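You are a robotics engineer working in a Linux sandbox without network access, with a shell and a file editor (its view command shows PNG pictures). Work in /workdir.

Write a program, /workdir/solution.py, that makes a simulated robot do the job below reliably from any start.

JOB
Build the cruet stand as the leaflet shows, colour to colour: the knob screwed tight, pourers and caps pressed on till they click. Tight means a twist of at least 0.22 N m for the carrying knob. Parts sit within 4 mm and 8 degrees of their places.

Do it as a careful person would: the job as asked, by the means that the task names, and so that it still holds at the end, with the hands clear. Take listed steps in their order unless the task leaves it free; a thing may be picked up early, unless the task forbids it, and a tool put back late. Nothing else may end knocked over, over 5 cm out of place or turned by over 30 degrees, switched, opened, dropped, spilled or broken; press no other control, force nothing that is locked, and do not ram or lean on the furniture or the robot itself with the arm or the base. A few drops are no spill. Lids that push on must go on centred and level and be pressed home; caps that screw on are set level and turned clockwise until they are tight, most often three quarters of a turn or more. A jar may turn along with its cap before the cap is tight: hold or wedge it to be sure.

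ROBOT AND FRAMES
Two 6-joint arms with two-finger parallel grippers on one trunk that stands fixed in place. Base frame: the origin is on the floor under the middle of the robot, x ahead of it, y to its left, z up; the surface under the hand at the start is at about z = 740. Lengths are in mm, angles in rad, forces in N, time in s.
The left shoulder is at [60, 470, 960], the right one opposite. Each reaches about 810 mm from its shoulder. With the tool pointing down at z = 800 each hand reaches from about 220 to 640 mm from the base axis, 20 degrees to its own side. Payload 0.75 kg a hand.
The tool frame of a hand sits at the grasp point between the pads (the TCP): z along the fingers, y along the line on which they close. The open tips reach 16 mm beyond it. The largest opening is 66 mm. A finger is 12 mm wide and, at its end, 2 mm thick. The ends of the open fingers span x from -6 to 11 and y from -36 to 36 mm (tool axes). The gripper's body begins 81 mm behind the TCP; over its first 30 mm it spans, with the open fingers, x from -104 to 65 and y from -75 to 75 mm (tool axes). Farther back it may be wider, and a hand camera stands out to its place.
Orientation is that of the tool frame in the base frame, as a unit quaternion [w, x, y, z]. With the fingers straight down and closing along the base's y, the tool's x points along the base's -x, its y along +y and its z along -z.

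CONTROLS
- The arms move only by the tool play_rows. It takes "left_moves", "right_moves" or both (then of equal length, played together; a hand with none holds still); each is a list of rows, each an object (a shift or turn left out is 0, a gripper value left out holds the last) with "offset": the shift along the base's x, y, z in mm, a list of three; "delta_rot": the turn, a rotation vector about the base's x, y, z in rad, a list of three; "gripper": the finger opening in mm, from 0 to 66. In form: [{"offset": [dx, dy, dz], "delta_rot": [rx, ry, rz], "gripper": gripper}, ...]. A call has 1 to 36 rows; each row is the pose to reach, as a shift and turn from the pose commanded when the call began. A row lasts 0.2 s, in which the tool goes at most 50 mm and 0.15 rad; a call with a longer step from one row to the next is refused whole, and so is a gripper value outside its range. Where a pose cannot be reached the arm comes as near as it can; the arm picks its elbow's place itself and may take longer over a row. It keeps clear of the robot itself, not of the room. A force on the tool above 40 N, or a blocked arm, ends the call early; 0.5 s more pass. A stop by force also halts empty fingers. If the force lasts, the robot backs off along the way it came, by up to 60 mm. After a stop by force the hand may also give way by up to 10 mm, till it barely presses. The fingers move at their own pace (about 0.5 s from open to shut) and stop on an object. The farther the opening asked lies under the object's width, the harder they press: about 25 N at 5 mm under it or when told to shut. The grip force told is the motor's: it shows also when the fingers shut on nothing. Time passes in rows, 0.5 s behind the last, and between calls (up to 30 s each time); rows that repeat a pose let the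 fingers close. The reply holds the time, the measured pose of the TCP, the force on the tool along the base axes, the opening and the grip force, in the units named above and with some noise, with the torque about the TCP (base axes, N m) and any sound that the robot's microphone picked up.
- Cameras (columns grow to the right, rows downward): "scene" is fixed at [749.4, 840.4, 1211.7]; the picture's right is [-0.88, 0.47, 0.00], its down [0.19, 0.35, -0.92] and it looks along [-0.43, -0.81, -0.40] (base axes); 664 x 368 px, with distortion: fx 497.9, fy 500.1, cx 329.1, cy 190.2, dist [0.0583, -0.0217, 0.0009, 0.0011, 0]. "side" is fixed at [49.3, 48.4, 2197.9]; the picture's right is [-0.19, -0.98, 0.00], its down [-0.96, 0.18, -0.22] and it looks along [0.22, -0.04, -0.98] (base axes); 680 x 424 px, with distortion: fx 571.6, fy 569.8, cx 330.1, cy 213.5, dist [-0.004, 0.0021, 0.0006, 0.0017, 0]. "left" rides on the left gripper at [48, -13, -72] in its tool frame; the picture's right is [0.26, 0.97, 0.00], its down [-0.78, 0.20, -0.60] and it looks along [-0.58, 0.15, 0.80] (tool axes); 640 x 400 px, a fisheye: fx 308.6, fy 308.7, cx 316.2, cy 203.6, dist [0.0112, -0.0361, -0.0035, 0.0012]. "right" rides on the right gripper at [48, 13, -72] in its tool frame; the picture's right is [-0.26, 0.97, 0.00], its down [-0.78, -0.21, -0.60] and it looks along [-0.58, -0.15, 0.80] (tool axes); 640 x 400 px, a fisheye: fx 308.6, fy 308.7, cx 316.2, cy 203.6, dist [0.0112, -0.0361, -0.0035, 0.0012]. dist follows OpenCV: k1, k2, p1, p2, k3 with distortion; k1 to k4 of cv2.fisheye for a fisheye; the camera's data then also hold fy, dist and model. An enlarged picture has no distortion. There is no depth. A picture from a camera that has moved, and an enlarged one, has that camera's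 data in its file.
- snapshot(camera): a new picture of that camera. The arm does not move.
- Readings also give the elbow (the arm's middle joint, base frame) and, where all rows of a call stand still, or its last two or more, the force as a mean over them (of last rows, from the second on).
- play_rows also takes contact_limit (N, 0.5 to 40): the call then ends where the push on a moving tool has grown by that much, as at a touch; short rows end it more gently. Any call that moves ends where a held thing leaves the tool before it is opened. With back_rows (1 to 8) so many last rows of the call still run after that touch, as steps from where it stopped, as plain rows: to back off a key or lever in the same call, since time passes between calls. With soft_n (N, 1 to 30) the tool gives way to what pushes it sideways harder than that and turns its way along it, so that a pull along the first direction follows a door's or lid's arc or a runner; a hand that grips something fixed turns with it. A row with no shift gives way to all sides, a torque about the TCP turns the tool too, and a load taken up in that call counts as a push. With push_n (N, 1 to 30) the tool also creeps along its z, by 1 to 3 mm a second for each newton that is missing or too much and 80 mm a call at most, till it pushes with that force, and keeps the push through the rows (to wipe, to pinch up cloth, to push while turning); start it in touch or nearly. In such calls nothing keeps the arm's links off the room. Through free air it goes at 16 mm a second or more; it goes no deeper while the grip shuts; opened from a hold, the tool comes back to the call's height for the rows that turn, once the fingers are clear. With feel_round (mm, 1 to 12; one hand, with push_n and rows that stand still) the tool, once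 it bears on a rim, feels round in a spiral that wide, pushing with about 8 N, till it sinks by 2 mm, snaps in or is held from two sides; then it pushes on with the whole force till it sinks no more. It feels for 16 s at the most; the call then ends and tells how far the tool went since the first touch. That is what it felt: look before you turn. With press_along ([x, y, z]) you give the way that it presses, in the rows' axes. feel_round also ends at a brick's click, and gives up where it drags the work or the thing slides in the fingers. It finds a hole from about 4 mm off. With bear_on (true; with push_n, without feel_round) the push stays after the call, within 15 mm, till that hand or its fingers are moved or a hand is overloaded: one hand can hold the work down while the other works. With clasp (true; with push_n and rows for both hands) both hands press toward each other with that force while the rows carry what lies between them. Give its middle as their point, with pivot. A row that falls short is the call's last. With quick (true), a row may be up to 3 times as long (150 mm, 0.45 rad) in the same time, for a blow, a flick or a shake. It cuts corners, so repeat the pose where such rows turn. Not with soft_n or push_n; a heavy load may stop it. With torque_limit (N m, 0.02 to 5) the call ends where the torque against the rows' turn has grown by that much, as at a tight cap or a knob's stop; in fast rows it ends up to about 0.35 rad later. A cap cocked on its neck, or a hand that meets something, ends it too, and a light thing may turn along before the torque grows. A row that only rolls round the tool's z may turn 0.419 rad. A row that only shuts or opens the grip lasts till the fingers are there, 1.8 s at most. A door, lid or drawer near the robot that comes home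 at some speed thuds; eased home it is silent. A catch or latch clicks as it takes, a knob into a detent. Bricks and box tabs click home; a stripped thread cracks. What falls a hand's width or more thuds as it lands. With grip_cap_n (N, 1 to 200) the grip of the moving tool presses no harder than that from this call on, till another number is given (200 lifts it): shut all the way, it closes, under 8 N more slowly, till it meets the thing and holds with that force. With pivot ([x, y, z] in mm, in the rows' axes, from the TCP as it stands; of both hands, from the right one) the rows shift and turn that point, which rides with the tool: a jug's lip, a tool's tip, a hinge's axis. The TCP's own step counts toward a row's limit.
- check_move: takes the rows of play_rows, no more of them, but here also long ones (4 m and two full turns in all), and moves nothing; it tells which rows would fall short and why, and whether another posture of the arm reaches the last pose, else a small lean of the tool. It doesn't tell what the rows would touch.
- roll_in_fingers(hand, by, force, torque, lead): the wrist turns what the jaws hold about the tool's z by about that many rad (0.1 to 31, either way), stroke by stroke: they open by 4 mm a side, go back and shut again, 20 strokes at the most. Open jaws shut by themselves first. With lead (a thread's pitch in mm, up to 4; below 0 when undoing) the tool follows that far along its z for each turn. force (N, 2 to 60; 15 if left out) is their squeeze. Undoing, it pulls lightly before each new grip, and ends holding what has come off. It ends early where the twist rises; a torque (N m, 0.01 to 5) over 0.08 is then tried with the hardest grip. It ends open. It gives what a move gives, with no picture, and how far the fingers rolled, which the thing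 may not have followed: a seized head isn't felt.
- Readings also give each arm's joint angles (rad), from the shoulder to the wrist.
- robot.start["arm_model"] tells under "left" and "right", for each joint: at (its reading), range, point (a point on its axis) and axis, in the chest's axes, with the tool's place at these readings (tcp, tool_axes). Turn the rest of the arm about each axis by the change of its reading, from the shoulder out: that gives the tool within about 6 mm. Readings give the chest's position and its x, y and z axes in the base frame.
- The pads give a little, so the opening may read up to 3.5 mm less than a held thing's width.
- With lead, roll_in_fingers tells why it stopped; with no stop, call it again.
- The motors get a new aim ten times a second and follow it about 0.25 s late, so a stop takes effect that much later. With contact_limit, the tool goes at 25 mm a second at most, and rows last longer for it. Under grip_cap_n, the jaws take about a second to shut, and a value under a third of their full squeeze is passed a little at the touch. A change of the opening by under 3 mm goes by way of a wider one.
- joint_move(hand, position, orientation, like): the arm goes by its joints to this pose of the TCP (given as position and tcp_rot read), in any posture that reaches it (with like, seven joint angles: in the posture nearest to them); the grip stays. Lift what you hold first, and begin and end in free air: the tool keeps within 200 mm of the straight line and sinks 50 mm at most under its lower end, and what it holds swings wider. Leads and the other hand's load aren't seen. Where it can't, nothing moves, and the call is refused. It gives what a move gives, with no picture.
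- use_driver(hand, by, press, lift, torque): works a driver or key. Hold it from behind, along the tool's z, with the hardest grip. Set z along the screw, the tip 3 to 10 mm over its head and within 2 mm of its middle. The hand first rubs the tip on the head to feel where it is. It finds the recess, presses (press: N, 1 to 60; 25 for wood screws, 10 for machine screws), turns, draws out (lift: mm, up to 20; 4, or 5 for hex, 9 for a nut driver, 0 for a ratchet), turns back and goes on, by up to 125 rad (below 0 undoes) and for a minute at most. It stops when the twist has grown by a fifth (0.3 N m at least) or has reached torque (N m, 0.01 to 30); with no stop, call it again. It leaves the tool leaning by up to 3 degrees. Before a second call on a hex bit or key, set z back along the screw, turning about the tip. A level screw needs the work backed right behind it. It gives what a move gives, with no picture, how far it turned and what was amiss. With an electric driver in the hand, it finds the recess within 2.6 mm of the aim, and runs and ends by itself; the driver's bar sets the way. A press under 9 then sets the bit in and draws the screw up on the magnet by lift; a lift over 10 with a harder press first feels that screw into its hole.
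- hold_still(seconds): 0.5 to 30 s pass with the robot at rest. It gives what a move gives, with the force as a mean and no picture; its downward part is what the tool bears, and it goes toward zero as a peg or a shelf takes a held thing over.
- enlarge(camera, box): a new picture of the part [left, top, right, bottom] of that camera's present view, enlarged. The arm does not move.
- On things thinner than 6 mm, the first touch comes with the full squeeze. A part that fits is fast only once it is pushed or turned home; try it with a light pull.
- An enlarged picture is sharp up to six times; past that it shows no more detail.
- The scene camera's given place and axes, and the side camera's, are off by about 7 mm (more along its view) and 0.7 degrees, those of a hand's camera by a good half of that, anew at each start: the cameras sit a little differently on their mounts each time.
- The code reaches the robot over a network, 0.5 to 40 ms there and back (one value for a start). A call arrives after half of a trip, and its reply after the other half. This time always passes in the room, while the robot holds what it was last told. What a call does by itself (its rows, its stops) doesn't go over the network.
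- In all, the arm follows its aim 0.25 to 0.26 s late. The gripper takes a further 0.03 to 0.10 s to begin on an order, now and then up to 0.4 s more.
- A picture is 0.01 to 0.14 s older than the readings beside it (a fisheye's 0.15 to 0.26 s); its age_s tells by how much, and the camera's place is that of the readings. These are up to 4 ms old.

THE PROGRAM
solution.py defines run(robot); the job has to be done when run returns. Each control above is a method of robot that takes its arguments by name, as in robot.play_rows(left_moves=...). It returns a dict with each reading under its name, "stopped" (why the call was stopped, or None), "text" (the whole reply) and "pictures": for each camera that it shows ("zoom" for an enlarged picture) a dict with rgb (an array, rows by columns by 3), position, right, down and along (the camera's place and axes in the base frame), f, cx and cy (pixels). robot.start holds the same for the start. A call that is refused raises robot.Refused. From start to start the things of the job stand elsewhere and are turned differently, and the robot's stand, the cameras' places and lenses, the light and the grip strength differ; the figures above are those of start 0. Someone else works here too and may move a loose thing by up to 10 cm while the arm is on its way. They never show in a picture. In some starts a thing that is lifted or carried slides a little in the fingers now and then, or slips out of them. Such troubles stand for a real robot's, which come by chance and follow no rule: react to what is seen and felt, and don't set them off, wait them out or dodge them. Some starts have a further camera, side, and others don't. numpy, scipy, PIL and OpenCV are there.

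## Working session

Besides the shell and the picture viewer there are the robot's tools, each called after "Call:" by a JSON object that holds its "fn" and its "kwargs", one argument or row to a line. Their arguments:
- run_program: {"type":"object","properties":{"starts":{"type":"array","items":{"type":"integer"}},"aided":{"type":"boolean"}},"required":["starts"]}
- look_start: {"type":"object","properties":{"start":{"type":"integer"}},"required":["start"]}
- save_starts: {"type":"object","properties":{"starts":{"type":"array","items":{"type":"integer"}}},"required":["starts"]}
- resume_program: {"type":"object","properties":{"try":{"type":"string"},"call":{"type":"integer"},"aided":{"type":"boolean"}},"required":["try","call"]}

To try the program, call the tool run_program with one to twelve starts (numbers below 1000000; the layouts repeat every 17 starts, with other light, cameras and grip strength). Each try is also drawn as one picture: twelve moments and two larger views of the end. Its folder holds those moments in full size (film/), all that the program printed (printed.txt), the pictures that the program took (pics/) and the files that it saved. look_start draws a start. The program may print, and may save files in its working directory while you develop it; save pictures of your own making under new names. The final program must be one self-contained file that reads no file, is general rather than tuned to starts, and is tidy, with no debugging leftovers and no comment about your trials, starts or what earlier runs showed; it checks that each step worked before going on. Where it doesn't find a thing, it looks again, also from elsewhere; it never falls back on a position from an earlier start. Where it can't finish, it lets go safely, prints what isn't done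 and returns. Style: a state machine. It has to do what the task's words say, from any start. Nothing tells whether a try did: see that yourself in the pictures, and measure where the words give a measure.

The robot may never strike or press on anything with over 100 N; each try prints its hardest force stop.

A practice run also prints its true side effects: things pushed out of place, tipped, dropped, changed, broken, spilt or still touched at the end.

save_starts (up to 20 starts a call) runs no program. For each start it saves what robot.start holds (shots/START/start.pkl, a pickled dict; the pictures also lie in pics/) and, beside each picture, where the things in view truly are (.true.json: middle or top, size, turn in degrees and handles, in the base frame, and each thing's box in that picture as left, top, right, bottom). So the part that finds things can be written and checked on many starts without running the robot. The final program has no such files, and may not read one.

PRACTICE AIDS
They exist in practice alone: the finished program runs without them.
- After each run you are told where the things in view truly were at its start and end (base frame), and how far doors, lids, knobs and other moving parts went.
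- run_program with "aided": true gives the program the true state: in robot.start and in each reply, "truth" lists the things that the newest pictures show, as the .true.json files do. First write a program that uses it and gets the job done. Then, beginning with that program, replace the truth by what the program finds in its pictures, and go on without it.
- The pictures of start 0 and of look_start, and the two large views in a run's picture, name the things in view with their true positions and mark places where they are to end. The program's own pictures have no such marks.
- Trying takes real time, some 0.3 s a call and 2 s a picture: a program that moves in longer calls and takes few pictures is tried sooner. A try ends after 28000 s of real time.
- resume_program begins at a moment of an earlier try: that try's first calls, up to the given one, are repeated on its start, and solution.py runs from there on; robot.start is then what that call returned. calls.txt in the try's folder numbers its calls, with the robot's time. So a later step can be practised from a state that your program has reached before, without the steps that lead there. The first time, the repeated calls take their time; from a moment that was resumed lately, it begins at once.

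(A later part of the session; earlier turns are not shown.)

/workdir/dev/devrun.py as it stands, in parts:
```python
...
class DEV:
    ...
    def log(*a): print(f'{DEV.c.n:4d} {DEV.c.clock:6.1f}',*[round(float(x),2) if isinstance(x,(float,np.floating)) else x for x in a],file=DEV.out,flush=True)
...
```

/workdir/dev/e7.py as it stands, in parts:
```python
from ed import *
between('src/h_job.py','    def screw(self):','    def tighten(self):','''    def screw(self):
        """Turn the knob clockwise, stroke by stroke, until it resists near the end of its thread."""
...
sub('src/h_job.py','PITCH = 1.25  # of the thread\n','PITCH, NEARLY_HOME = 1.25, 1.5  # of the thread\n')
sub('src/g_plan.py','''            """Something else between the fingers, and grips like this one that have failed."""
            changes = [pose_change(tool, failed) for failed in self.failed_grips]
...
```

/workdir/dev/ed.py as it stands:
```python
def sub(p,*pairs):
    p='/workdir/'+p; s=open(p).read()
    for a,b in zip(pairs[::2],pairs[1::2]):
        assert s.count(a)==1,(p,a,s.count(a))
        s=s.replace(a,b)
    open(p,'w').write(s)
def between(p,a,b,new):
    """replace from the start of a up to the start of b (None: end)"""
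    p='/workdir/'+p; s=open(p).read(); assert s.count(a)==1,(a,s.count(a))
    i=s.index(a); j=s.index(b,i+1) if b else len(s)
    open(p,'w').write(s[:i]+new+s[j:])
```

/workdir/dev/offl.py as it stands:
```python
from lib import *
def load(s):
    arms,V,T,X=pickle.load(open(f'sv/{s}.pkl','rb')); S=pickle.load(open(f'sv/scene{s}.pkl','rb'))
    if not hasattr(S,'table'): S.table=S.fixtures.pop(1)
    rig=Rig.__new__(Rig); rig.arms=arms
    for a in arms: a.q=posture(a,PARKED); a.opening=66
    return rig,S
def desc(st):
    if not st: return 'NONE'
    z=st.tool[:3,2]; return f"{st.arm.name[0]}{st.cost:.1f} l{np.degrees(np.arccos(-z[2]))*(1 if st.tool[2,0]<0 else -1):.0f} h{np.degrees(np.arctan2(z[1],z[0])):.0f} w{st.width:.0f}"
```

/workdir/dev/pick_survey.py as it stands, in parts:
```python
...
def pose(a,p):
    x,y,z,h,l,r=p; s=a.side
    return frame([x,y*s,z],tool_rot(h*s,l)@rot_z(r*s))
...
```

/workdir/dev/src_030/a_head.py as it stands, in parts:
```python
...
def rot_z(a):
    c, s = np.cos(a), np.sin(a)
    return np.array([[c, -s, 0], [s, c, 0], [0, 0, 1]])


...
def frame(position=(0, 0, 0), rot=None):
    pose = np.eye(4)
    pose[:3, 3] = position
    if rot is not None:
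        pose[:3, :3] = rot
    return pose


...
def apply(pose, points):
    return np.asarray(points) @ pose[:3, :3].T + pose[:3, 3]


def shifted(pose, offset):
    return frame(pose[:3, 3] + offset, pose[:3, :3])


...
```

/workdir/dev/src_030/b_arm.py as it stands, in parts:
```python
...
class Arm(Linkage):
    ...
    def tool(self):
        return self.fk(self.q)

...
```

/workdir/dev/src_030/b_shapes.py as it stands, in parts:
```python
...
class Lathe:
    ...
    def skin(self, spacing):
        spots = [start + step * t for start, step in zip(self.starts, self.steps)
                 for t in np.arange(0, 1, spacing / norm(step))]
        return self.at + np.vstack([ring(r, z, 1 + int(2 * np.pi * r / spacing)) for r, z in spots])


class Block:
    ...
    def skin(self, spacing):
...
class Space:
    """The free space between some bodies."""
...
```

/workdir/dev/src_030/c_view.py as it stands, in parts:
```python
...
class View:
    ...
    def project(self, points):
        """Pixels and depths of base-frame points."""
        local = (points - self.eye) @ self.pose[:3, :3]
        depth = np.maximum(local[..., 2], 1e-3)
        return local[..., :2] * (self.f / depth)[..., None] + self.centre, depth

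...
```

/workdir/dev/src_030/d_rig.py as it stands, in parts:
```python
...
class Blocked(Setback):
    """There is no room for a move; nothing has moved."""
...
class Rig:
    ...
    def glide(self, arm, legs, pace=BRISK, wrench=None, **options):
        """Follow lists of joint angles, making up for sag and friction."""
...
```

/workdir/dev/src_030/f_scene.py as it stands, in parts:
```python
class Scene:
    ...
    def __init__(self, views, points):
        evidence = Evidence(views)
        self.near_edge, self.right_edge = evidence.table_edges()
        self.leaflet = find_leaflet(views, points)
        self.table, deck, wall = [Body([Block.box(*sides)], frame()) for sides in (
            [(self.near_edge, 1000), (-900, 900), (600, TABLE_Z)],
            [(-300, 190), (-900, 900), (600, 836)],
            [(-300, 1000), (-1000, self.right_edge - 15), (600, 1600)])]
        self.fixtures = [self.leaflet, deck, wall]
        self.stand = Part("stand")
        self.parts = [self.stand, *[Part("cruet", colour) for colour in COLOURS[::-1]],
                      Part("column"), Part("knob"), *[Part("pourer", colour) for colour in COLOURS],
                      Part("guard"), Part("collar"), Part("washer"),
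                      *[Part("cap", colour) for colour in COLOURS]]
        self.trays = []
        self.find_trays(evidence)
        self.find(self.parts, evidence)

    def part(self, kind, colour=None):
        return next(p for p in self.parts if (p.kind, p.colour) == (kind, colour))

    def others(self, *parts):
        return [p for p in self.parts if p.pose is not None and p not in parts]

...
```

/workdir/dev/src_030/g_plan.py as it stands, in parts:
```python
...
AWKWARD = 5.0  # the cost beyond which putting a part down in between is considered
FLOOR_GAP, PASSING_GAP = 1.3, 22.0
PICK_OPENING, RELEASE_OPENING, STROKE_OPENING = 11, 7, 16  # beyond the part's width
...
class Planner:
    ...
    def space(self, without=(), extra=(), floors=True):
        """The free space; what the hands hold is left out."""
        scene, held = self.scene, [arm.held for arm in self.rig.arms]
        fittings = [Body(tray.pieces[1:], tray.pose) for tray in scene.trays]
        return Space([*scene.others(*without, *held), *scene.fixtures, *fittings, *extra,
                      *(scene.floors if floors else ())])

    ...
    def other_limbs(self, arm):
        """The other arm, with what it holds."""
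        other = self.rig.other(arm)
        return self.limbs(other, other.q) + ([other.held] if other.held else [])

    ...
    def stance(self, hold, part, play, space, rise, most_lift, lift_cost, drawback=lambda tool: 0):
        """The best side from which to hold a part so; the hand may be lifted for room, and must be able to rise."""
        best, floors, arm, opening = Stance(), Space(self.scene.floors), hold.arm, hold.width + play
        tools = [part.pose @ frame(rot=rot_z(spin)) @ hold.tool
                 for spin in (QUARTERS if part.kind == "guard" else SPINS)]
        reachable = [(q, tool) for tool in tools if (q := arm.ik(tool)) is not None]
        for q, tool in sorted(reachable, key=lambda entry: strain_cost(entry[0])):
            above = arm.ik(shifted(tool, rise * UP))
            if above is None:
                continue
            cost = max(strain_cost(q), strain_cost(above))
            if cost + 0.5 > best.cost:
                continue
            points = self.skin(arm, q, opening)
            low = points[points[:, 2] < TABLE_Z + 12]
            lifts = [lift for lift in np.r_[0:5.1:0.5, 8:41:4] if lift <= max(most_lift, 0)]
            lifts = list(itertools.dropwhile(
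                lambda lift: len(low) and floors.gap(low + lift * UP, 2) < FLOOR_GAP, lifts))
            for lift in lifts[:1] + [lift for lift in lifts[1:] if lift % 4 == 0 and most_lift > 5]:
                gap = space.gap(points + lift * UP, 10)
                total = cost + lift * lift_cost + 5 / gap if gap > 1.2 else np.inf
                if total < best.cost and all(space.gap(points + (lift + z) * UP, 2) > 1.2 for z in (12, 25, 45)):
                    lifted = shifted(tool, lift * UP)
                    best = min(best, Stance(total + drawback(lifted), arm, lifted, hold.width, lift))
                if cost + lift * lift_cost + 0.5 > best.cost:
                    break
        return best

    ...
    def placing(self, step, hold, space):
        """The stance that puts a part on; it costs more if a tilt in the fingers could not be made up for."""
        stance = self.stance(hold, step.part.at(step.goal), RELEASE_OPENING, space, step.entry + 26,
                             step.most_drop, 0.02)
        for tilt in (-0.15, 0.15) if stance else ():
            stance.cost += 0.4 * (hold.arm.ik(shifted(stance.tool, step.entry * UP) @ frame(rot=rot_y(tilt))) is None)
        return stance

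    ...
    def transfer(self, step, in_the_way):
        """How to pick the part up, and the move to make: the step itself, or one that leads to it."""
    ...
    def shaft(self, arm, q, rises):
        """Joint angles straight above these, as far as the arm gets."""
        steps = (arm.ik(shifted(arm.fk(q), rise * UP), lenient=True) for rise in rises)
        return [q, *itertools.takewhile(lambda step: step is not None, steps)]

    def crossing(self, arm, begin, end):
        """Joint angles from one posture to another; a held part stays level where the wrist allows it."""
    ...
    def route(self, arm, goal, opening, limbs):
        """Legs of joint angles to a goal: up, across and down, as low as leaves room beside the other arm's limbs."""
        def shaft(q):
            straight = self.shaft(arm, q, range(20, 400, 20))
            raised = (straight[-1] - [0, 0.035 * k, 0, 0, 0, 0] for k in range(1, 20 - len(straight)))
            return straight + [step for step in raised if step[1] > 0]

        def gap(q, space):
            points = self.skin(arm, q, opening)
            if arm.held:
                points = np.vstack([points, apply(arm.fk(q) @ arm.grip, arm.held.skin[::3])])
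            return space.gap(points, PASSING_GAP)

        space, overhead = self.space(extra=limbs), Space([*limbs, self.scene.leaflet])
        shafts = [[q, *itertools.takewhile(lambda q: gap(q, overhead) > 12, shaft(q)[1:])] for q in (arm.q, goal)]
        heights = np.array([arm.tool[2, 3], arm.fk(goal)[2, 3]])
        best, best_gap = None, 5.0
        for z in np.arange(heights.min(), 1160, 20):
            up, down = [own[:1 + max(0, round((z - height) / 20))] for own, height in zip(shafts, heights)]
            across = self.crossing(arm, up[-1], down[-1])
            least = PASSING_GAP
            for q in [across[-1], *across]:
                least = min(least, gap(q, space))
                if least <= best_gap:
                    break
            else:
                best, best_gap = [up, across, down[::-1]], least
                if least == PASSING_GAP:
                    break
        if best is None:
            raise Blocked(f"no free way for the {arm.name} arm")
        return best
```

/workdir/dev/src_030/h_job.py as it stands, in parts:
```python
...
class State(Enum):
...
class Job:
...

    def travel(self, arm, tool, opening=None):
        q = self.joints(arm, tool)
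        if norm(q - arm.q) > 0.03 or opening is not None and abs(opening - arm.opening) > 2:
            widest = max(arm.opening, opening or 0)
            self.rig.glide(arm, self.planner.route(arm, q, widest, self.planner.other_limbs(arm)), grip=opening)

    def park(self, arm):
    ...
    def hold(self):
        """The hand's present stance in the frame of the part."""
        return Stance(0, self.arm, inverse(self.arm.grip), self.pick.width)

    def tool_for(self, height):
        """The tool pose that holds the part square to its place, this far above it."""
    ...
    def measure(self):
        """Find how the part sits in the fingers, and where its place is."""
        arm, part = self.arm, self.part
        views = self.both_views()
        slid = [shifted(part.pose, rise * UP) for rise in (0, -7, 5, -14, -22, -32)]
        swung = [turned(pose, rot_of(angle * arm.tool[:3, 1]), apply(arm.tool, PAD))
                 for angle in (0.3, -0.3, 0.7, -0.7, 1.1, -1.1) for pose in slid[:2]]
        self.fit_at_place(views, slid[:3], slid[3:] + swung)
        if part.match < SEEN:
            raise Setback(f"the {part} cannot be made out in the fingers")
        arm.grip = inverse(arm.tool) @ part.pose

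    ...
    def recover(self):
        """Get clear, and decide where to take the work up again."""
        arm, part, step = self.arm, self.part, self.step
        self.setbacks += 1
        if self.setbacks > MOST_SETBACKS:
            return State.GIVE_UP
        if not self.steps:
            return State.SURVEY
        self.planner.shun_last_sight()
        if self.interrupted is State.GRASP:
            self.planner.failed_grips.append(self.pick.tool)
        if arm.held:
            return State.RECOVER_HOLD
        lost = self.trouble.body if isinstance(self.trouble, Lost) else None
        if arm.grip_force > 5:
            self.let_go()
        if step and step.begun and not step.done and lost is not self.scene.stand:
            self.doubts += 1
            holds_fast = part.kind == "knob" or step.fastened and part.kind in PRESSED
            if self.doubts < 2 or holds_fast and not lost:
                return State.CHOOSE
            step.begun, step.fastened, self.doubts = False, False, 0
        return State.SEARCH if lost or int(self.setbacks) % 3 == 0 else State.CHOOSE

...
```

```bash
cd /workdir/dev && export OMP_NUM_THREADS=1 OPENBLAS_NUM_THREADS=1 && grep -E "REACH yellow cap|pick " ../runs/031_start308/log.txt | tail -6; ls sv | head -50 | tr '\n' ' '; ls ../runs | grep 029; grep -l "Not done" ../runs/029*/printed.txt; cat > t_rt.py <<'E'
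from offl import *
import re
n=[l.split()[0] for l in open('../runs/031_start308/log.txt') if 'REACH yellow cap' in l][0]
job=pickle.load(open(f'../runs/031_start308/ck/{n}.pkl','rb')); P=job.planner; S=job.scene
print(S.leaflet.pose.round(2),S.right_edge)
p0=job.part.pose
rng=np.random.default_rng(0)
for k in range(6):
    job.part.pose=shifted(p0,np.r_[rng.normal(0,3,2),0]*(k>0))
    pick,move=P.transfer(job.step,[]); arm=pick.arm
    q=arm.ik(shifted(pick.tool,28*UP),lenient=True)
    print(desc(pick),[round(S.leaflet.gap(P.skin(arm,x,66),40),1) for x in P.shaft(arm,q,range(20,200,20))],round(P.space([job.part]).gap(P.skin(arm,q,66),20),1))
    try: P.route(arm,q,66,P.other_limbs(arm)); print(' ok')
    except Blocked as e: print(e)
E
python t_rt.py
```

```text
 761 1093.4 pick r2.9 l-30 h72 w14 True
 855 1213.0 pick r3.7 l30 h52 w14 True
 896 1259.3 == REACH yellow cap real 1886
 896 1259.3 pick r2.1 l-45 h64 w14 True
 938 1308.7 pick r1.4 l0 h-34 w14 True
 979 1356.2 pick r1.8 l-0 h-132 w14 True
170.pkl 171.pkl 172.pkl 173.pkl 174.pkl 175.pkl 176.pkl 177.pkl 178.pkl 179.pkl 180.pkl 181.pkl 182.pkl 183.pkl 184.pkl 185.pkl 186.pkl new170.pkl new171.pkl new172.pkl new173.pkl new174.pkl new175.pkl new176.pkl new177.pkl new178.pkl new179.pkl new180.pkl new181.pkl new182.pkl new183.pkl new184.pkl new185.pkl new186.pkl scene170.pkl scene171.pkl scene172.pkl scene173.pkl scene174.pkl scene175.pkl scene176.pkl scene177.pkl scene178.pkl scene179.pkl scene180.pkl scene181.pkl scene182.pkl scene183.pkl scene184.pkl scene185.pkl 029_start296
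029_start297
029_start298
029_start299
029_start300
../runs/029_start299/printed.txt
[[  1.    -0.07  -0.   679.54]
 [  0.07   1.     0.   -33.91]
 [  0.    -0.     1.   740.72]
 [  0.     0.     0.     1.  ]] -670.0
r2.1 l-45 h64 w14 [40, 40, 40, 40, 40, 40, 40, 40, 40, 40] 9.1
 ok
r2.1 l-45 h64 w14 [40, 40, 40, 40, 40, 40, 40, 40, 40, 40] 9.4
 ok
r2.1 l-45 h64 w14 [40, 40, 40, 40, 40, 40, 40, 40, 40, 40] 10.2
 ok
r2.1 l-45 h64 w14 [40, 40, 40, 40, 40, 40, 40, 40, 40, 40] 11.9
 ok
r2.1 l-45 h64 w14 [40, 40, 40, 40, 40, 40, 40, 40, 40, 40] 5.3
 ok
r2.1 l-45 h64 w14 [40, 40, 40, 40, 40, 40, 40, 40, 40, 40] 9.2
 ok
```

```bash
cd /workdir/dev && export OMP_NUM_THREADS=1 OPENBLAS_NUM_THREADS=1 && grep -E "SETBACK|REACH.*cap|look \| .*cap" ../runs/029_start299/log.txt | tail -12 | cut -c1-130; ls ../runs/029_start299/ck | sort -n | tail -5 | tr '\n' ' '; cat > t_w.py <<'E'
from offl import *
n=[l.split()[0] for l in open('../runs/029_start299/log.txt') if '== REACH' in l][-1]
job=pickle.load(open(f'../runs/029_start299/ck/{n}.pkl','rb')); P=job.planner; S=job.scene
print(job.part,job.part.middle,job.part.axis,S.right_edge,S.near_edge)
E
python t_w.py; sed -n 1,147p ../src/b_arm.py; grep -n "def hand_skin" -B32 -A14 ../src/*.py | cut -d- -f3- | cut -c1-130
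```

```text
1293 1630.8 SETBACK the ends of the blue cap cannot be told apart from here
1415 1791.4 look | blue cap m0.55 d[-0.6 -1.5 -0.3] t91.9 | link [0. 0. 0.]
1415 1791.4 == REACH blue cap real 1658
1415 1791.4 SETBACK no hand can take hold of the blue cap
1418 1796.6 look | blue cap m0.60 d[0.1 1.5 0.1] t94.5 | link [0. 0. 0.]
1418 1796.6 == REACH blue cap real 1663
1418 1796.6 SETBACK no hand can take hold of the blue cap
1421 1802.1 look | blue cap m0.67 d[0.7 2.5 0.6] t92.2 | link [0. 0. 0.]
1421 1802.1 == REACH blue cap real 1669
1421 1802.1 SETBACK no hand can take hold of the blue cap
1542 1952.2 look | blue cap m0.65 d[-0.3 -0.8 -0.1] t89.9 | link [0. 0. 0.]
1542 1952.2 SETBACK the ends of the blue cap cannot be told apart from here
1415.pkl 1418.pkl 1421.pkl 1539.pkl 1542.pkl blue cap [ 548.65 -610.99  747.4 ] [-0.74 -0.67 -0.04] -618.0 314.0
# --------------------------------------------------------------------------- the arms

UPPER_ARM, FOREARM, HAND_LENGTH = 305.86, 300.03, 199.76
UPPER_ARM_RISE = 1.375
WRIST_TO_TOOL = np.array([[0.0, 0, 1], [0, 1, 0], [-1, 0, 0]])
JOINT_LOW = np.array([-2.95, -1.7, 0.5, -2.95, 0.25, -2.95])
JOINT_HIGH = np.array([2.95, 1.19, 3.0, 2.95, 2.1, 2.95])
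SLACK = np.array([0.09, 0.028, 0.1, 0.09, 0.09, 0.09])  # by how much a correction may pass these
OUTWARD_LEAN = 0.125  # the most that an upper arm may lean toward the wall
JOINT_PLAY = np.array([4.2, 12.0, 10.0, 3.4, 2.5, 7.5]) * 1e-3  # rad of aim lost to friction
JOINT_SAG = np.array([[0, 0, 0], [18.5, 7.5, 2], [0, 10, 5], [0, 0, 11], [0, 0, 5], [0, 0, 0]]) * 1e-3
JOINT_STIFFNESS = np.array([60.0, 300.0, 300.0, 13.0, 40.0, 12.0]) * 1e3  # N mm per rad
OPEN = 66.0
PAD = np.array([2.0, 0.0, 8.0])  # middle of the pads, in the tool frame
PAD_GIVE = 1.0  # by how much the opening reads less than a held thing's width


def tool_rot(heading, lean):
    """Tool axes with level jaws; the fingers lean from straight down toward the heading."""
    return rot_z(heading) @ rot_y(np.pi - lean)


def camera_pose(picture):
    axes = np.array([picture["right"], picture["down"], picture["along"]], float).T
    return frame(picture["position"], Rotation.from_matrix(axes).as_matrix())


class Linkage:
    """Kinematics of one arm, in terms of its joint readings."""

    def __init__(self, shoulder):
        self.shoulder = np.array(shoulder, float)
        self.footing = np.eye(3)  # how the arm's foot is tilted
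        self.offsets = np.zeros(6)  # true joint angles minus their readings

    def chain(self, q):
        """Elbow, wrist, the six joint axes and the tool's pose."""
        q = q + self.offsets
        waist = self.footing @ rot_z(q[0])
        elbow = self.shoulder + waist @ rot_y(q[1] - UPPER_ARM_RISE)[:, 0] * UPPER_ARM
        forearm = waist @ rot_y(q[1] + q[2] - np.pi / 2) @ rot_x(q[3])
        wrist = elbow + forearm[:, 0] * FOREARM
        hand = forearm @ rot_y(q[4]) @ rot_x(q[5])
        axes = np.array([waist[:, 2], waist[:, 1], waist[:, 1],
                         forearm[:, 0], forearm[:, 1], hand[:, 0]])
        return elbow, wrist, axes, frame(wrist + hand[:, 0] * HAND_LENGTH, hand @ WRIST_TO_TOOL)

    def fk(self, q):
        return self.chain(q)[3]

    def jacobian(self, q, point=None):
        """Shift and turn of a point that rides with the tool, for each joint."""
        elbow, wrist, axes, tool = self.chain(q)
        pivots = np.array([self.shoulder, self.shoulder, elbow, wrist, wrist, wrist])
        point = tool[:3, 3] if point is None else point
        return np.c_[cross(axes, point - pivots), axes].T

    def ik(self, tool, lenient=False):
        """Joint readings for a tool pose, or None where it is out of comfortable reach."""
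        wrist = (tool[:3, 3] - tool[:3, 2] * HAND_LENGTH - self.shoulder) @ self.footing
        span = np.sqrt(wrist @ wrist)
        if not 150 < span < UPPER_ARM + FOREARM:
            return None
        heading, rise = np.arctan2(wrist[1], wrist[0]), np.arcsin(wrist[2] / span)
        upper = np.arccos((UPPER_ARM**2 + span**2 - FOREARM**2) / (2 * UPPER_ARM * span))
        lower = np.arccos((FOREARM**2 + span**2 - UPPER_ARM**2) / (2 * FOREARM * span))
        shoulder = UPPER_ARM_RISE - rise - upper
        m = (self.footing @ rot_z(heading) @ rot_y(lower - rise)).T @ tool[:3, :3] @ WRIST_TO_TOOL.T
        q = np.array([heading, shoulder, np.pi / 2 - shoulder - rise + lower,
                      np.arctan2(m[1, 0], -m[2, 0]), np.arccos(min(1.0, max(-1.0, m[0, 0]))),
                      np.arctan2(m[0, 1], m[0, 2])]) - self.offsets
        outward = np.sin(min(shoulder, 0)) * np.sin(heading) * np.sign(self.shoulder[1])
        within = (np.maximum(JOINT_LOW - q, q - JOINT_HIGH) < lenient * SLACK).all()
        return q if within and outward < OUTWARD_LEAN + 0.03 * lenient else None

    def sag(self, q):
        """How far the arm's weight pulls each joint from its aim."""
        elbow, wrist, axes, tool = self.chain(q)
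        links = unit(np.array([elbow - self.shoulder, wrist - elbow, tool[:3, 2]]))
        return (axes @ cross(links, -UP).T * JOINT_SAG).sum(1)


class Arm(Linkage):
    """An arm as it truly is, with its camera and its last known state."""

    def __init__(self, name, start):
        self.name = name
        self.side = 1 if name == "left" else -1
        super().__init__([60.0, 470.0 * self.side, 960.0])
        self.told = Linkage(self.shoulder)  # the arm as its controller takes it to be
        self.signs = np.array([-self.side, 1, 1, -self.side, 1, -self.side])
        self.read(start)
        self.aim = self.q - self.sag(self.q)
        self.way = np.zeros(6)  # from -1 to 1, the side of its play that each joint's aim is on
        self.lens = start["pictures"][name]
        self.told_mount = inverse(self.told.fk(self.q)) @ camera_pose(self.lens)
        self.mount_error = np.eye(4)
        self.gain = np.ones(3)  # the camera's white balance
        self.held = self.grip = None  # a part in the fingers, and its pose in the tool frame
        self.grip_opening = 0.0

    def read(self, reply):
        """Blend the coarse joint readings with the finer reading of the tool's pose."""
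        coarse = np.delete(reply[self.name + "_joint angles"], 2) * self.signs
        tool = self.told.fk(coarse)
        rot = Rotation.from_quat(np.roll(reply[self.name + "_tcp_rot"], -1)).as_matrix()
        miss = np.r_[reply[self.name + "_position"] - tool[:3, 3], vector_of(rot @ tool[:3, :3].T)]
        weight = np.array([5.0] * 3 + [1500.0] * 3)
        jac = self.told.jacobian(coarse) * weight[:, None]
        self.q = coarse + np.linalg.solve(jac.T @ jac + np.eye(6) * 1800.0**2,
                                          jac.T @ (miss * weight))
        self.opening = reply[self.name + "_opening"]
        self.grip_force = reply[self.name + "_gripper_force"]
        self.force, self.moment = reply[self.name + "_force"], reply[self.name + "_moment"]

    def take(self, part):
        """From now on the part rides midway between the fingers."""
        self.held, self.grip, self.grip_opening = part, inverse(self.tool) @ part.pose, self.opening
        self.grip[1, 3] = 0

    @property
    def slipped(self):
        return self.held is not None and abs(self.opening - self.grip_opening) > 3

    def take_up_play(self, step):
        """The change of aim that lets the joints start on this step."""
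        way, self.way = self.way, np.clip(self.way + step / 0.001, -1, 1)
        return (self.way - way) * JOINT_PLAY

    def aim_for(self, last, q):
        """The aim that takes the joints from one posture to the next, in spite of sag and friction."""
        self.take_up_play(q - last)
        return q - self.sag(q) + self.way * JOINT_PLAY

    def strain(self, q, wrench):
        """The change of aim with which the pads exert a force and torque."""
        return self.jacobian(q, apply(self.fk(q), PAD)).T @ wrench / JOINT_STIFFNESS

    @property
    def tool(self):
        return self.fk(self.q)

    @property
    def mount(self):
        return self.told_mount @ self.mount_error


        self.low, self.high = boxes.min(1), boxes.max(1)

    def gap(self, points, limit):
        near = ((self.low < points.max(0) + limit) & (self.high > points.min(0) - limit)).all(1)
        return min([limit] + [body.gap(points, limit) for body in itertools.compress(self.bodies, near)])


# Sections of a finger: z, least and most x, and its two faces measured from the pad.
FINGER = [(15.5, -2.5, 9, 0, 2), (0, -7, 12, 1, 9), (-30, -19.5, 19.5, 3, 23),
          (-52, -27, 28.5, 4.5, 27.5), (-75, -23, 23, 5, 31)]
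FOREARM_SKIN = np.vstack([ring(32, z, 10) for z in range(50, 301, 25)])
FOREARM_BLOCK = Block(np.vstack([ring(42, z, 8) for z in (0, 330)]))


@lru_cache(maxsize=None)
def finger_blocks(opening):
    return [Block([(x, side * (opening / 2 + y), z) for z, *row in FINGER
                   for x in row[:2] for y in row[2:]]) for side in (-1, 1)]


@lru_cache(maxsize=None)
def palm_blocks(side):
    """The rail, the motor, the bracket, the wrist and, last, the camera."""
    bracket = [(-104, -96), (-116, -119), (-75, -139), (-38, -136), (-38, -120)]
    return [Block.box((-30, 26), (-77, 77), (-100, -73)),
            Block.box((-42, 20), (-28, 28), (-137, -85)),
            Block([(x, y, z) for x, z in bracket for y in (-28, 28)]),
            Block(np.vstack([ring(42, -137, 8), ring(42, -228, 8)])),
            Block.box((26, 65), (-25 * side, -2 * side), (-93, -69))]


@lru_cache(maxsize=None)
../src/b_shapes.py:245:def hand_skin(side, opening):
    tips = [block.skin(3.0) for block in finger_blocks(0)]
    fingers = np.vstack([np.vstack([tip[tip[:, 2] > -12], block.skin(6.0)]) + [0, s * opening / 2, 0]
                         for s, tip, block in zip((-1, 1), tips, finger_blocks(0))])
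    palm = [block.skin(11.0) for block in palm_blocks(side)]
    return np.vstack([fingers] + [points + 3 * unit(points - points.mean(0)) for points in palm])


def hand_body(arm, tool, opening):
    """The hand as something that blocks a view."""
    return Body(finger_blocks(round(opening)) + palm_blocks(arm.side)[:-1], tool)
```

```bash
cd /workdir/dev && export OMP_NUM_THREADS=1 OPENBLAS_NUM_THREADS=1 && cat > t_w2.py <<'E'
from offl import *
import glob
f=sorted(glob.glob('../runs/029_start299/survey*.pkl'),key=lambda s:int(s.split('survey')[-1][:-4]))[-1]
arms,V,T,_=pickle.load(open(f,'rb'))
V=[v for v in V if v.arm.name=='right']; print(len(V))
ims=[]
for v in V:
    im=cv2.cvtColor(np.clip(v.rgb*1.4,0,255).astype(np.uint8),cv2.COLOR_RGB2BGR)
    n=0
    for y,z,c in ((-618,740,(0,255,0)),(-633,0,(0,0,255)),(-663,0,(255,0,0))):
        p,d=v.project(np.c_[np.arange(-300,1000,25),np.full(52,y),np.full(52,z)])
        for a,b in zip(p,d):
            if b>0 and (abs(a-320)<320).all(): cv2.circle(im,tuple(a.round().astype(int).tolist()),1,c,-1); n+=1
    ims.append((v.eye[1],n,im))
ims=[i for i in sorted(ims,key=lambda e:e[0]) if i[1]>30][:6]
print([i[:2] for i in ims])
T=[i[2] for i in ims]; T+=[T[0]*0]*(6-len(T))
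cv2.imwrite('a.png',np.vstack([np.hstack(T[:3]),np.hstack(T[3:])]))
E
python t_w2.py
```

```text
21
[(np.float64(-491.49475347464534), 53), (np.float64(-480.7697509955272), 76), (np.float64(-475.8962015590844), 106), (np.float64(-459.02123304986026), 82), (np.float64(-433.8415057754109), 65), (np.float64(-431.00342995740544), 85)]
```

View /workdir/dev/a.png

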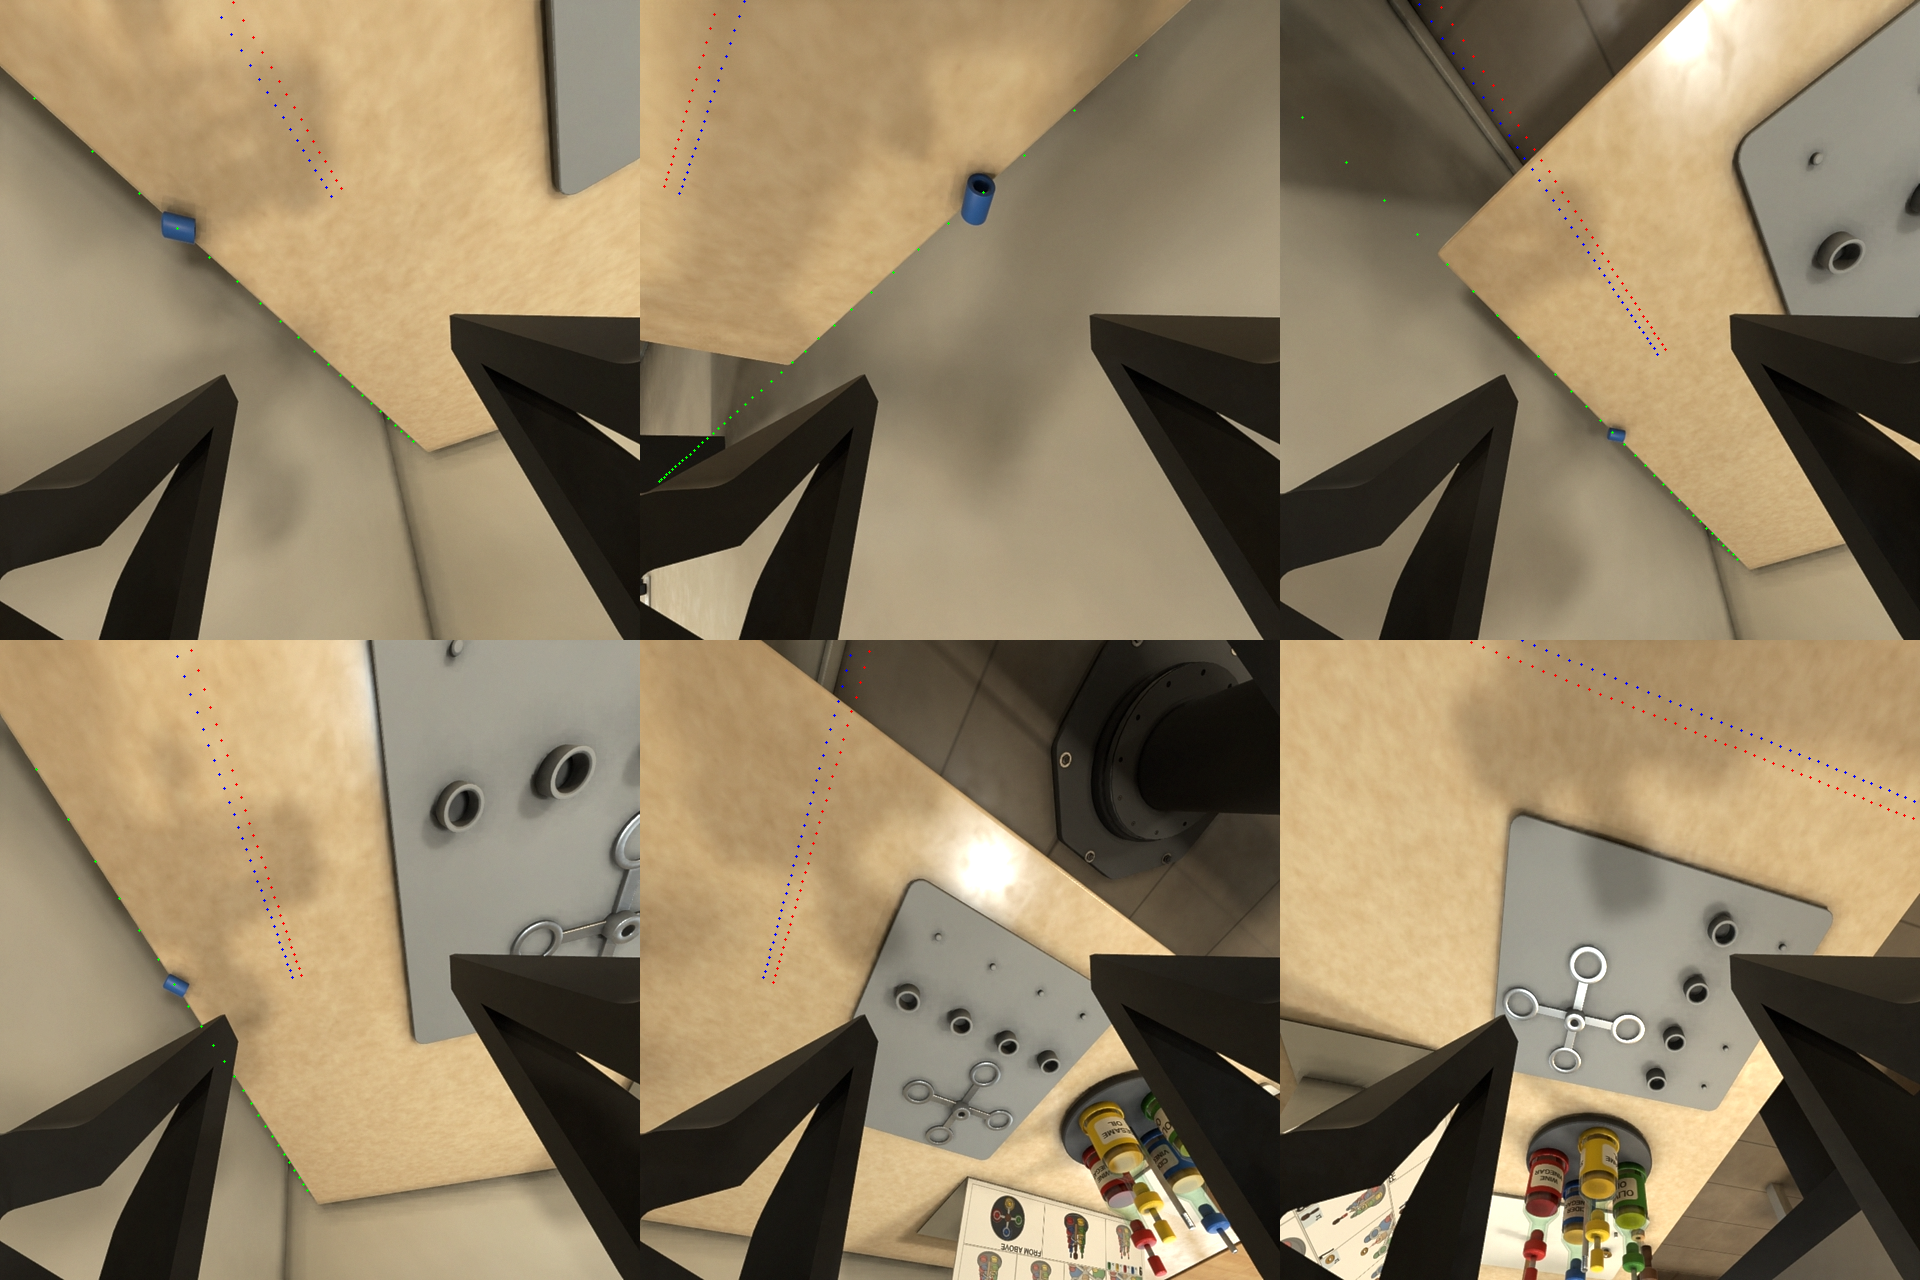

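```bash
cd /workdir/dev && export OMP_NUM_THREADS=1 OPENBLAS_NUM_THREADS=1 && cat > t_w3.py <<'E'
from offl import *
T=[]
for s in range(170,187):
    arms,V,_,_=pickle.load(open(f'sv/{s}.pkl','rb')); S=pickle.load(open(f'sv/scene{s}.pkl','rb'))
    V=[v for v in V if v.arm.name=='right']
    xs,ys=np.meshgrid(np.arange(-150,350,2.),S.right_edge+np.arange(-160,60,1.),indexing='ij')
    pts=np.c_[xs.ravel(),ys.ravel(),0*xs.ravel()]
    best=None
    for v in V:
        p,d=v.project(pts); p=p.astype(np.float32).reshape(*xs.shape,2)
        t=(740-0)/(v.eye[2]); cross_=pts+(v.eye-pts)*t
        free=((cross_[:,0]<S.near_edge-10)&(d>0)).reshape(xs.shape)
        m=cv2.remap(v.clear_mask,p,None,cv2.INTER_NEAREST)*free
        sc=m[:,60:160].sum()
        if best is None or sc>best[0]: best=sc,cv2.remap(v.rgb,p,None,cv2.INTER_LINEAR)*m[...,None],v.eye
    im=cv2.cvtColor(np.clip(best[1]*2.2,0,255).astype(np.uint8),cv2.COLOR_RGB2BGR)
    for o in (0,-50,-100): cv2.line(im,(160+o,20),(160+o,45),(0,255,0)); cv2.line(im,(160+o,225),(160+o,250),(0,255,0))
    cv2.putText(im,f'{s} {S.right_edge:.0f}',(2,14),0,.5,(255,255,255)); T.append(im)
T.append(T[0]*0)
cv2.imwrite('a.png',np.vstack([np.hstack(T[i:i+6]) for i in (0,6,12)]))
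E
python t_w3.py
```

```text
(no output)
```

View /workdir/dev/a.png

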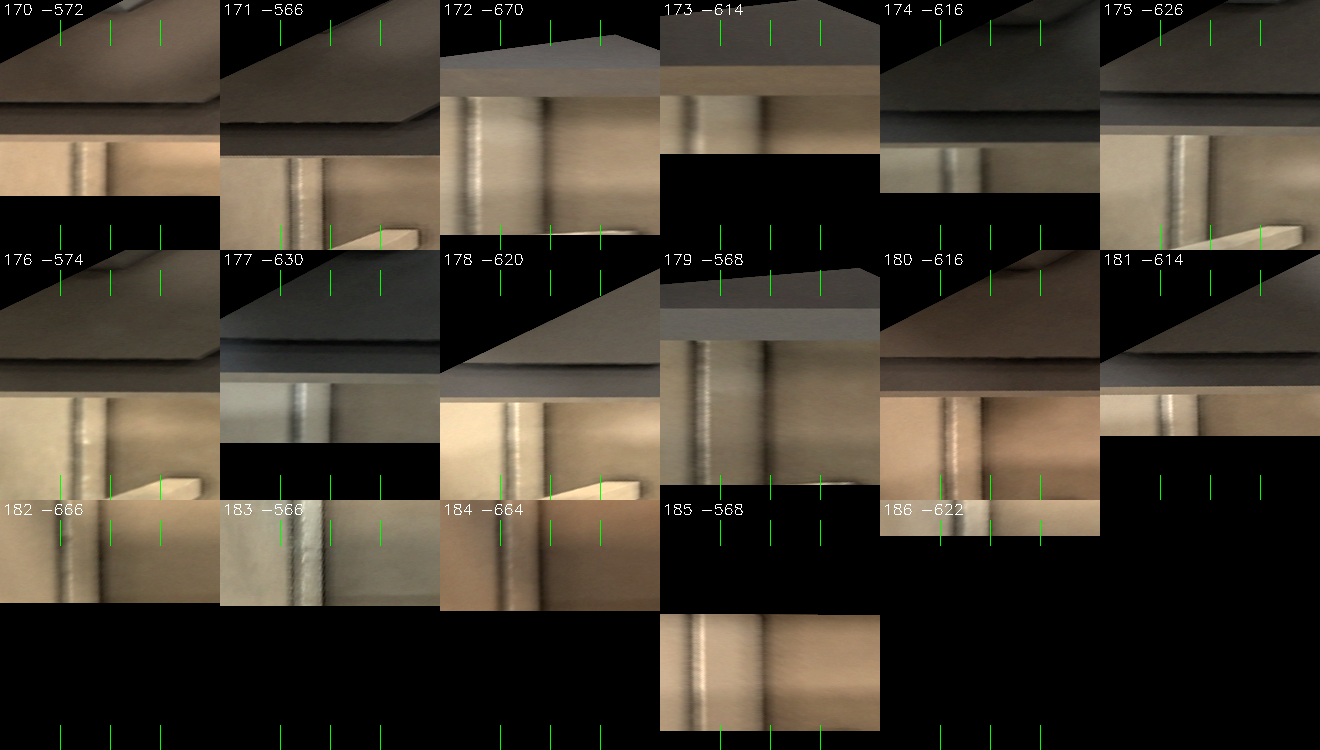

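```bash
cd /workdir/dev && export OMP_NUM_THREADS=1 OPENBLAS_NUM_THREADS=1 && cat > e90.py <<'E'
from ed import *
sub('src/f_scene.py','self.right_edge - 15','self.right_edge - 45')
sub('src/h_job.py','''                 for angle in (0.3, -0.3, 0.7, -0.7, 1.1, -1.1) for pose in slid[:2]]''',
'''                 for angle in (0.3, -0.3, 0.6, -0.6, 0.9, -0.9, 1.2, -1.2) for pose in slid]''',
'''        if self.interrupted is State.GRASP:
''','''        if self.interrupted is State.GRASP or self.interrupted is State.REACH and isinstance(self.trouble, Blocked):
''')
sub('src/g_plan.py','FLOOR_GAP, PASSING_GAP = 1.3, 22.0','FLOOR_GAP, CLOSE_GAP, PASSING_GAP = 1.3, 5.0, 22.0',
'''                if total < best.cost and all(space.gap(points + (lift + z) * UP, 2) > 1.2 for z in (12, 25, 45)):
''','''                if total < best.cost and all(space.gap(points + (lift + z) * UP, room) == room for z, room in way_up):
''',
'''        tools = [part.pose @ frame(rot=rot_z(spin)) @ hold.tool
''','''        way_up = (12, 1.2), (25, 1.2), (45, 1.2), (280, CLOSE_GAP + 3)
        tools = [part.pose @ frame(rot=rot_z(spin)) @ hold.tool
''')
between('src/g_plan.py','''        def shaft(q):
            straight''','''        if best is None:
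            raise Blocked(f"no free way''','''        def shaft(q):
            straight, room = self.shaft(arm, q, range(20, 400, 20)), np.clip(gap(q, overhead) - 2, 1, 12)
            raised = (straight[-1] - [0, 0.035 * k, 0, 0, 0, 0] for k in range(1, 20 - len(straight)))
            steps = straight[1:] + [step for step in raised if step[1] > 0]
            return [q, *itertools.takewhile(lambda step: gap(step, overhead) > room, steps)]

        def gap(q, space):
            points = self.skin(arm, q, opening)
            if arm.held:
                points = np.vstack([points, apply(arm.fk(q) @ arm.grip, arm.held.skin[::3])])
            return space.gap(points, PASSING_GAP)

        space, overhead = self.space(extra=limbs), Space([*limbs, self.scene.leaflet])
        shafts, heights = [shaft(arm.q), shaft(goal)], np.array([arm.tool[2, 3], arm.fk(goal)[2, 3]])
        best, most_room = None, 0.0
        for z in np.arange(heights.min(), 1160, 20):
            up, down = [own[:1 + max(0, round((z - height) / 20))] for own, height in zip(shafts, heights)]
            across = self.crossing(arm, up[-1], down[-1])
            gaps = [*itertools.takewhile(lambda room: room > CLOSE_GAP, (gap(q, space) for q in [across[-1], *across]))]
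            if len(gaps) > len(across) and min(gaps) + np.mean(gaps) > most_room:
                best, most_room = [up, across, down[::-1]], min(gaps) + np.mean(gaps)
                if min(gaps) == PASSING_GAP:
                    break
''')
E
cat ed.py; python e90.py; sed -n '/def route/,$p' ../src/g_plan.py | tail -12; grep -n "def gap" -A14 ../src/b_shapes.py | head -24
```

```text
def sub(p,*pairs):
    p='/workdir/'+p; s=open(p).read()
    for a,b in zip(pairs[::2],pairs[1::2]):
        assert s.count(a)==1,(p,a,s.count(a))
        s=s.replace(a,b)
    open(p,'w').write(s)
def between(p,a,b,new):
    """replace from the start of a up to the start of b (None: end)"""
    p='/workdir/'+p; s=open(p).read(); assert s.count(a)==1,(a,s.count(a))
    i=s.index(a); j=s.index(b,i+1) if b else len(s)
    open(p,'w').write(s[:i]+new+s[j:])
            up, down = [own[:1 + max(0, round((z - height) / 20))] for own, height in zip(shafts, heights)]
            across = self.crossing(arm, up[-1], down[-1])
            gaps = [*itertools.takewhile(lambda room: room > CLOSE_GAP, (gap(q, space) for q in [across[-1], *across]))]
            if len(gaps) > len(across) and min(gaps) + np.mean(gaps) > most_room:
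                best, most_room = [up, across, down[::-1]], min(gaps) + np.mean(gaps)
                if min(gaps) == PASSING_GAP:
                    break
        if best is None:
            raise Blocked(f"no free way for the {arm.name} arm")
        return best


181:    def gap(self, points, limit=FAR):
182-        """The distance of the nearest of these points, or the limit if that is less."""
183-        local = (points - self.foot) @ self.pose[:3, :3]
184-        local = local[((local > self.bounds[0] - limit) & (local < self.bounds[1] + limit)).all(1)]
185-        if not len(local):
186-            return limit
187-        return min(limit, *(piece.distance(local).min() for piece in self.pieces))
188-
189-    def hides(self, points, eye):
190-        hidden = np.zeros(len(points), bool)
191-        points, eye = (points - self.foot) @ self.pose[:3, :3], (eye - self.foot) @ self.pose[:3, :3]
192-        sight = unit(points - eye)
193-        for piece in self.pieces:
194-            if piece.colour != "glass":
195-                toward, size = (piece.low + piece.high) / 2 - eye, piece.high - piece.low
--
215:    def gap(self, points, limit):
216-        near = ((self.low < points.max(0) + limit) & (self.high > points.min(0) - limit)).all(1)
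217-        return min([limit] + [body.gap(points, limit) for body in itertools.compress(self.bodies, near)])
218-
219-
220-# Sections of a finger: z, least and most x, and its two faces measured from the pad.
221-FINGER = [(15.5, -2.5, 9, 0, 2), (0, -7, 12, 1, 9), (-30, -19.5, 19.5, 3, 23),
222-          (-52, -27, 28.5, 4.5, 27.5), (-75, -23, 23, 5, 31)]
```

```bash
cd /workdir/dev && export OMP_NUM_THREADS=1 OPENBLAS_NUM_THREADS=1 && cat > t_col.py <<'E'
from offl import *
job=pickle.load(open('../runs/031_start304/ck/251.pkl','rb')); P=job.planner; S=job.scene; arm=job.arm
job.place=P.placing(job.step,job.hold(),P.space()); job.move=job.step
legs=P.route(arm,arm.ik(job.tool_for(38),True),47,[])
for q in legs[1]:
    pts=apply(arm.fk(q)@arm.grip,arm.held.skin)-24*UP
    g,b=min((b.gap(pts,60),str(b)) for b in S.others(arm.held)); print(round(g,1),b[:6],end=' | ')
print(arm.fk(legs[1][0])[2,3])
E
python t_col.py
cat > e91.py <<'E'
from ed import *
sub('src/g_plan.py','''            points = self.skin(arm, q, opening)
            if arm.held:
                points = np.vstack([points, apply(arm.fk(q) @ arm.grip, arm.held.skin[::3])])
            return space.gap(points, PASSING_GAP)
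''','''            """The room round the arm and what it holds; it counts for less unless that could also hang lower."""
            room = space.gap(self.skin(arm, q, opening), PASSING_GAP)
            if arm.held:
                points = apply(arm.fk(q) @ arm.grip, arm.held.skin[::3])
                lower = points - min(25, arm.held.height / 3) * UP
                room = min(space.gap(points, room), max(space.gap(lower, PASSING_GAP), 14))
            return room
''',
'''            if len(gaps) > len(across) and min(gaps) + np.mean(gaps) > most_room:
                best, most_room = [up, across, down[::-1]], min(gaps) + np.mean(gaps)
''','''            if len(gaps) > len(across) and (room := min(gaps) + 0.3 * np.mean(gaps)) > most_room:
                best, most_room = [up, across, down[::-1]], room
''',
'lambda room: room > CLOSE_GAP','lambda own: own > CLOSE_GAP')
sub('src/h_job.py','''            widest = max(arm.opening, opening or 0)
            self.rig.glide(arm, self.planner.route(arm, q, widest, self.planner.other_limbs(arm)), grip=opening)
''','''            legs = self.planner.route(arm, q, max(arm.opening, opening or 0), self.planner.other_limbs(arm))
            for stage in [[leg] for leg in legs if len(leg) > 1] if arm.held else [legs]:
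                self.rig.glide(arm, stage, grip=opening)
''',
'''    def travel(self, arm, tool, opening=None):
''','''    def travel(self, arm, tool, opening=None):
        """Go up, across and down; with a part in the fingers, the hold is checked after each of these."""
''')
E
python e91.py; python t_col.py
```

```text
10.0 column | -1.0 column | 0.5 column | 1.0 column | 1.5 column | 2.0 column | 3.2 column | 14.2 column | 27.0 column | 39.8 column | 44.1 column | 60 blue c | 44.0 stand | 44.0 stand | 44.0 stand | 44.0 stand | 44.0 stand | 44.0 stand | 44.0 stand | 44.0 stand | 44.0 stand | 32.0 stand | 946.1040798881303
40.8 column | 40.0 column | 40.5 column | 41.5 column | 42.0 column | 42.5 column | 43.1 column | 46.3 column | 52.1 column | 59.5 column | 60 blue c | 60 blue c | 44.0 stand | 44.0 stand | 44.0 stand | 44.0 stand | 44.0 stand | 44.0 stand | 44.0 stand | 44.0 stand | 44.0 stand | 32.5 stand | 986.2731796819027
```

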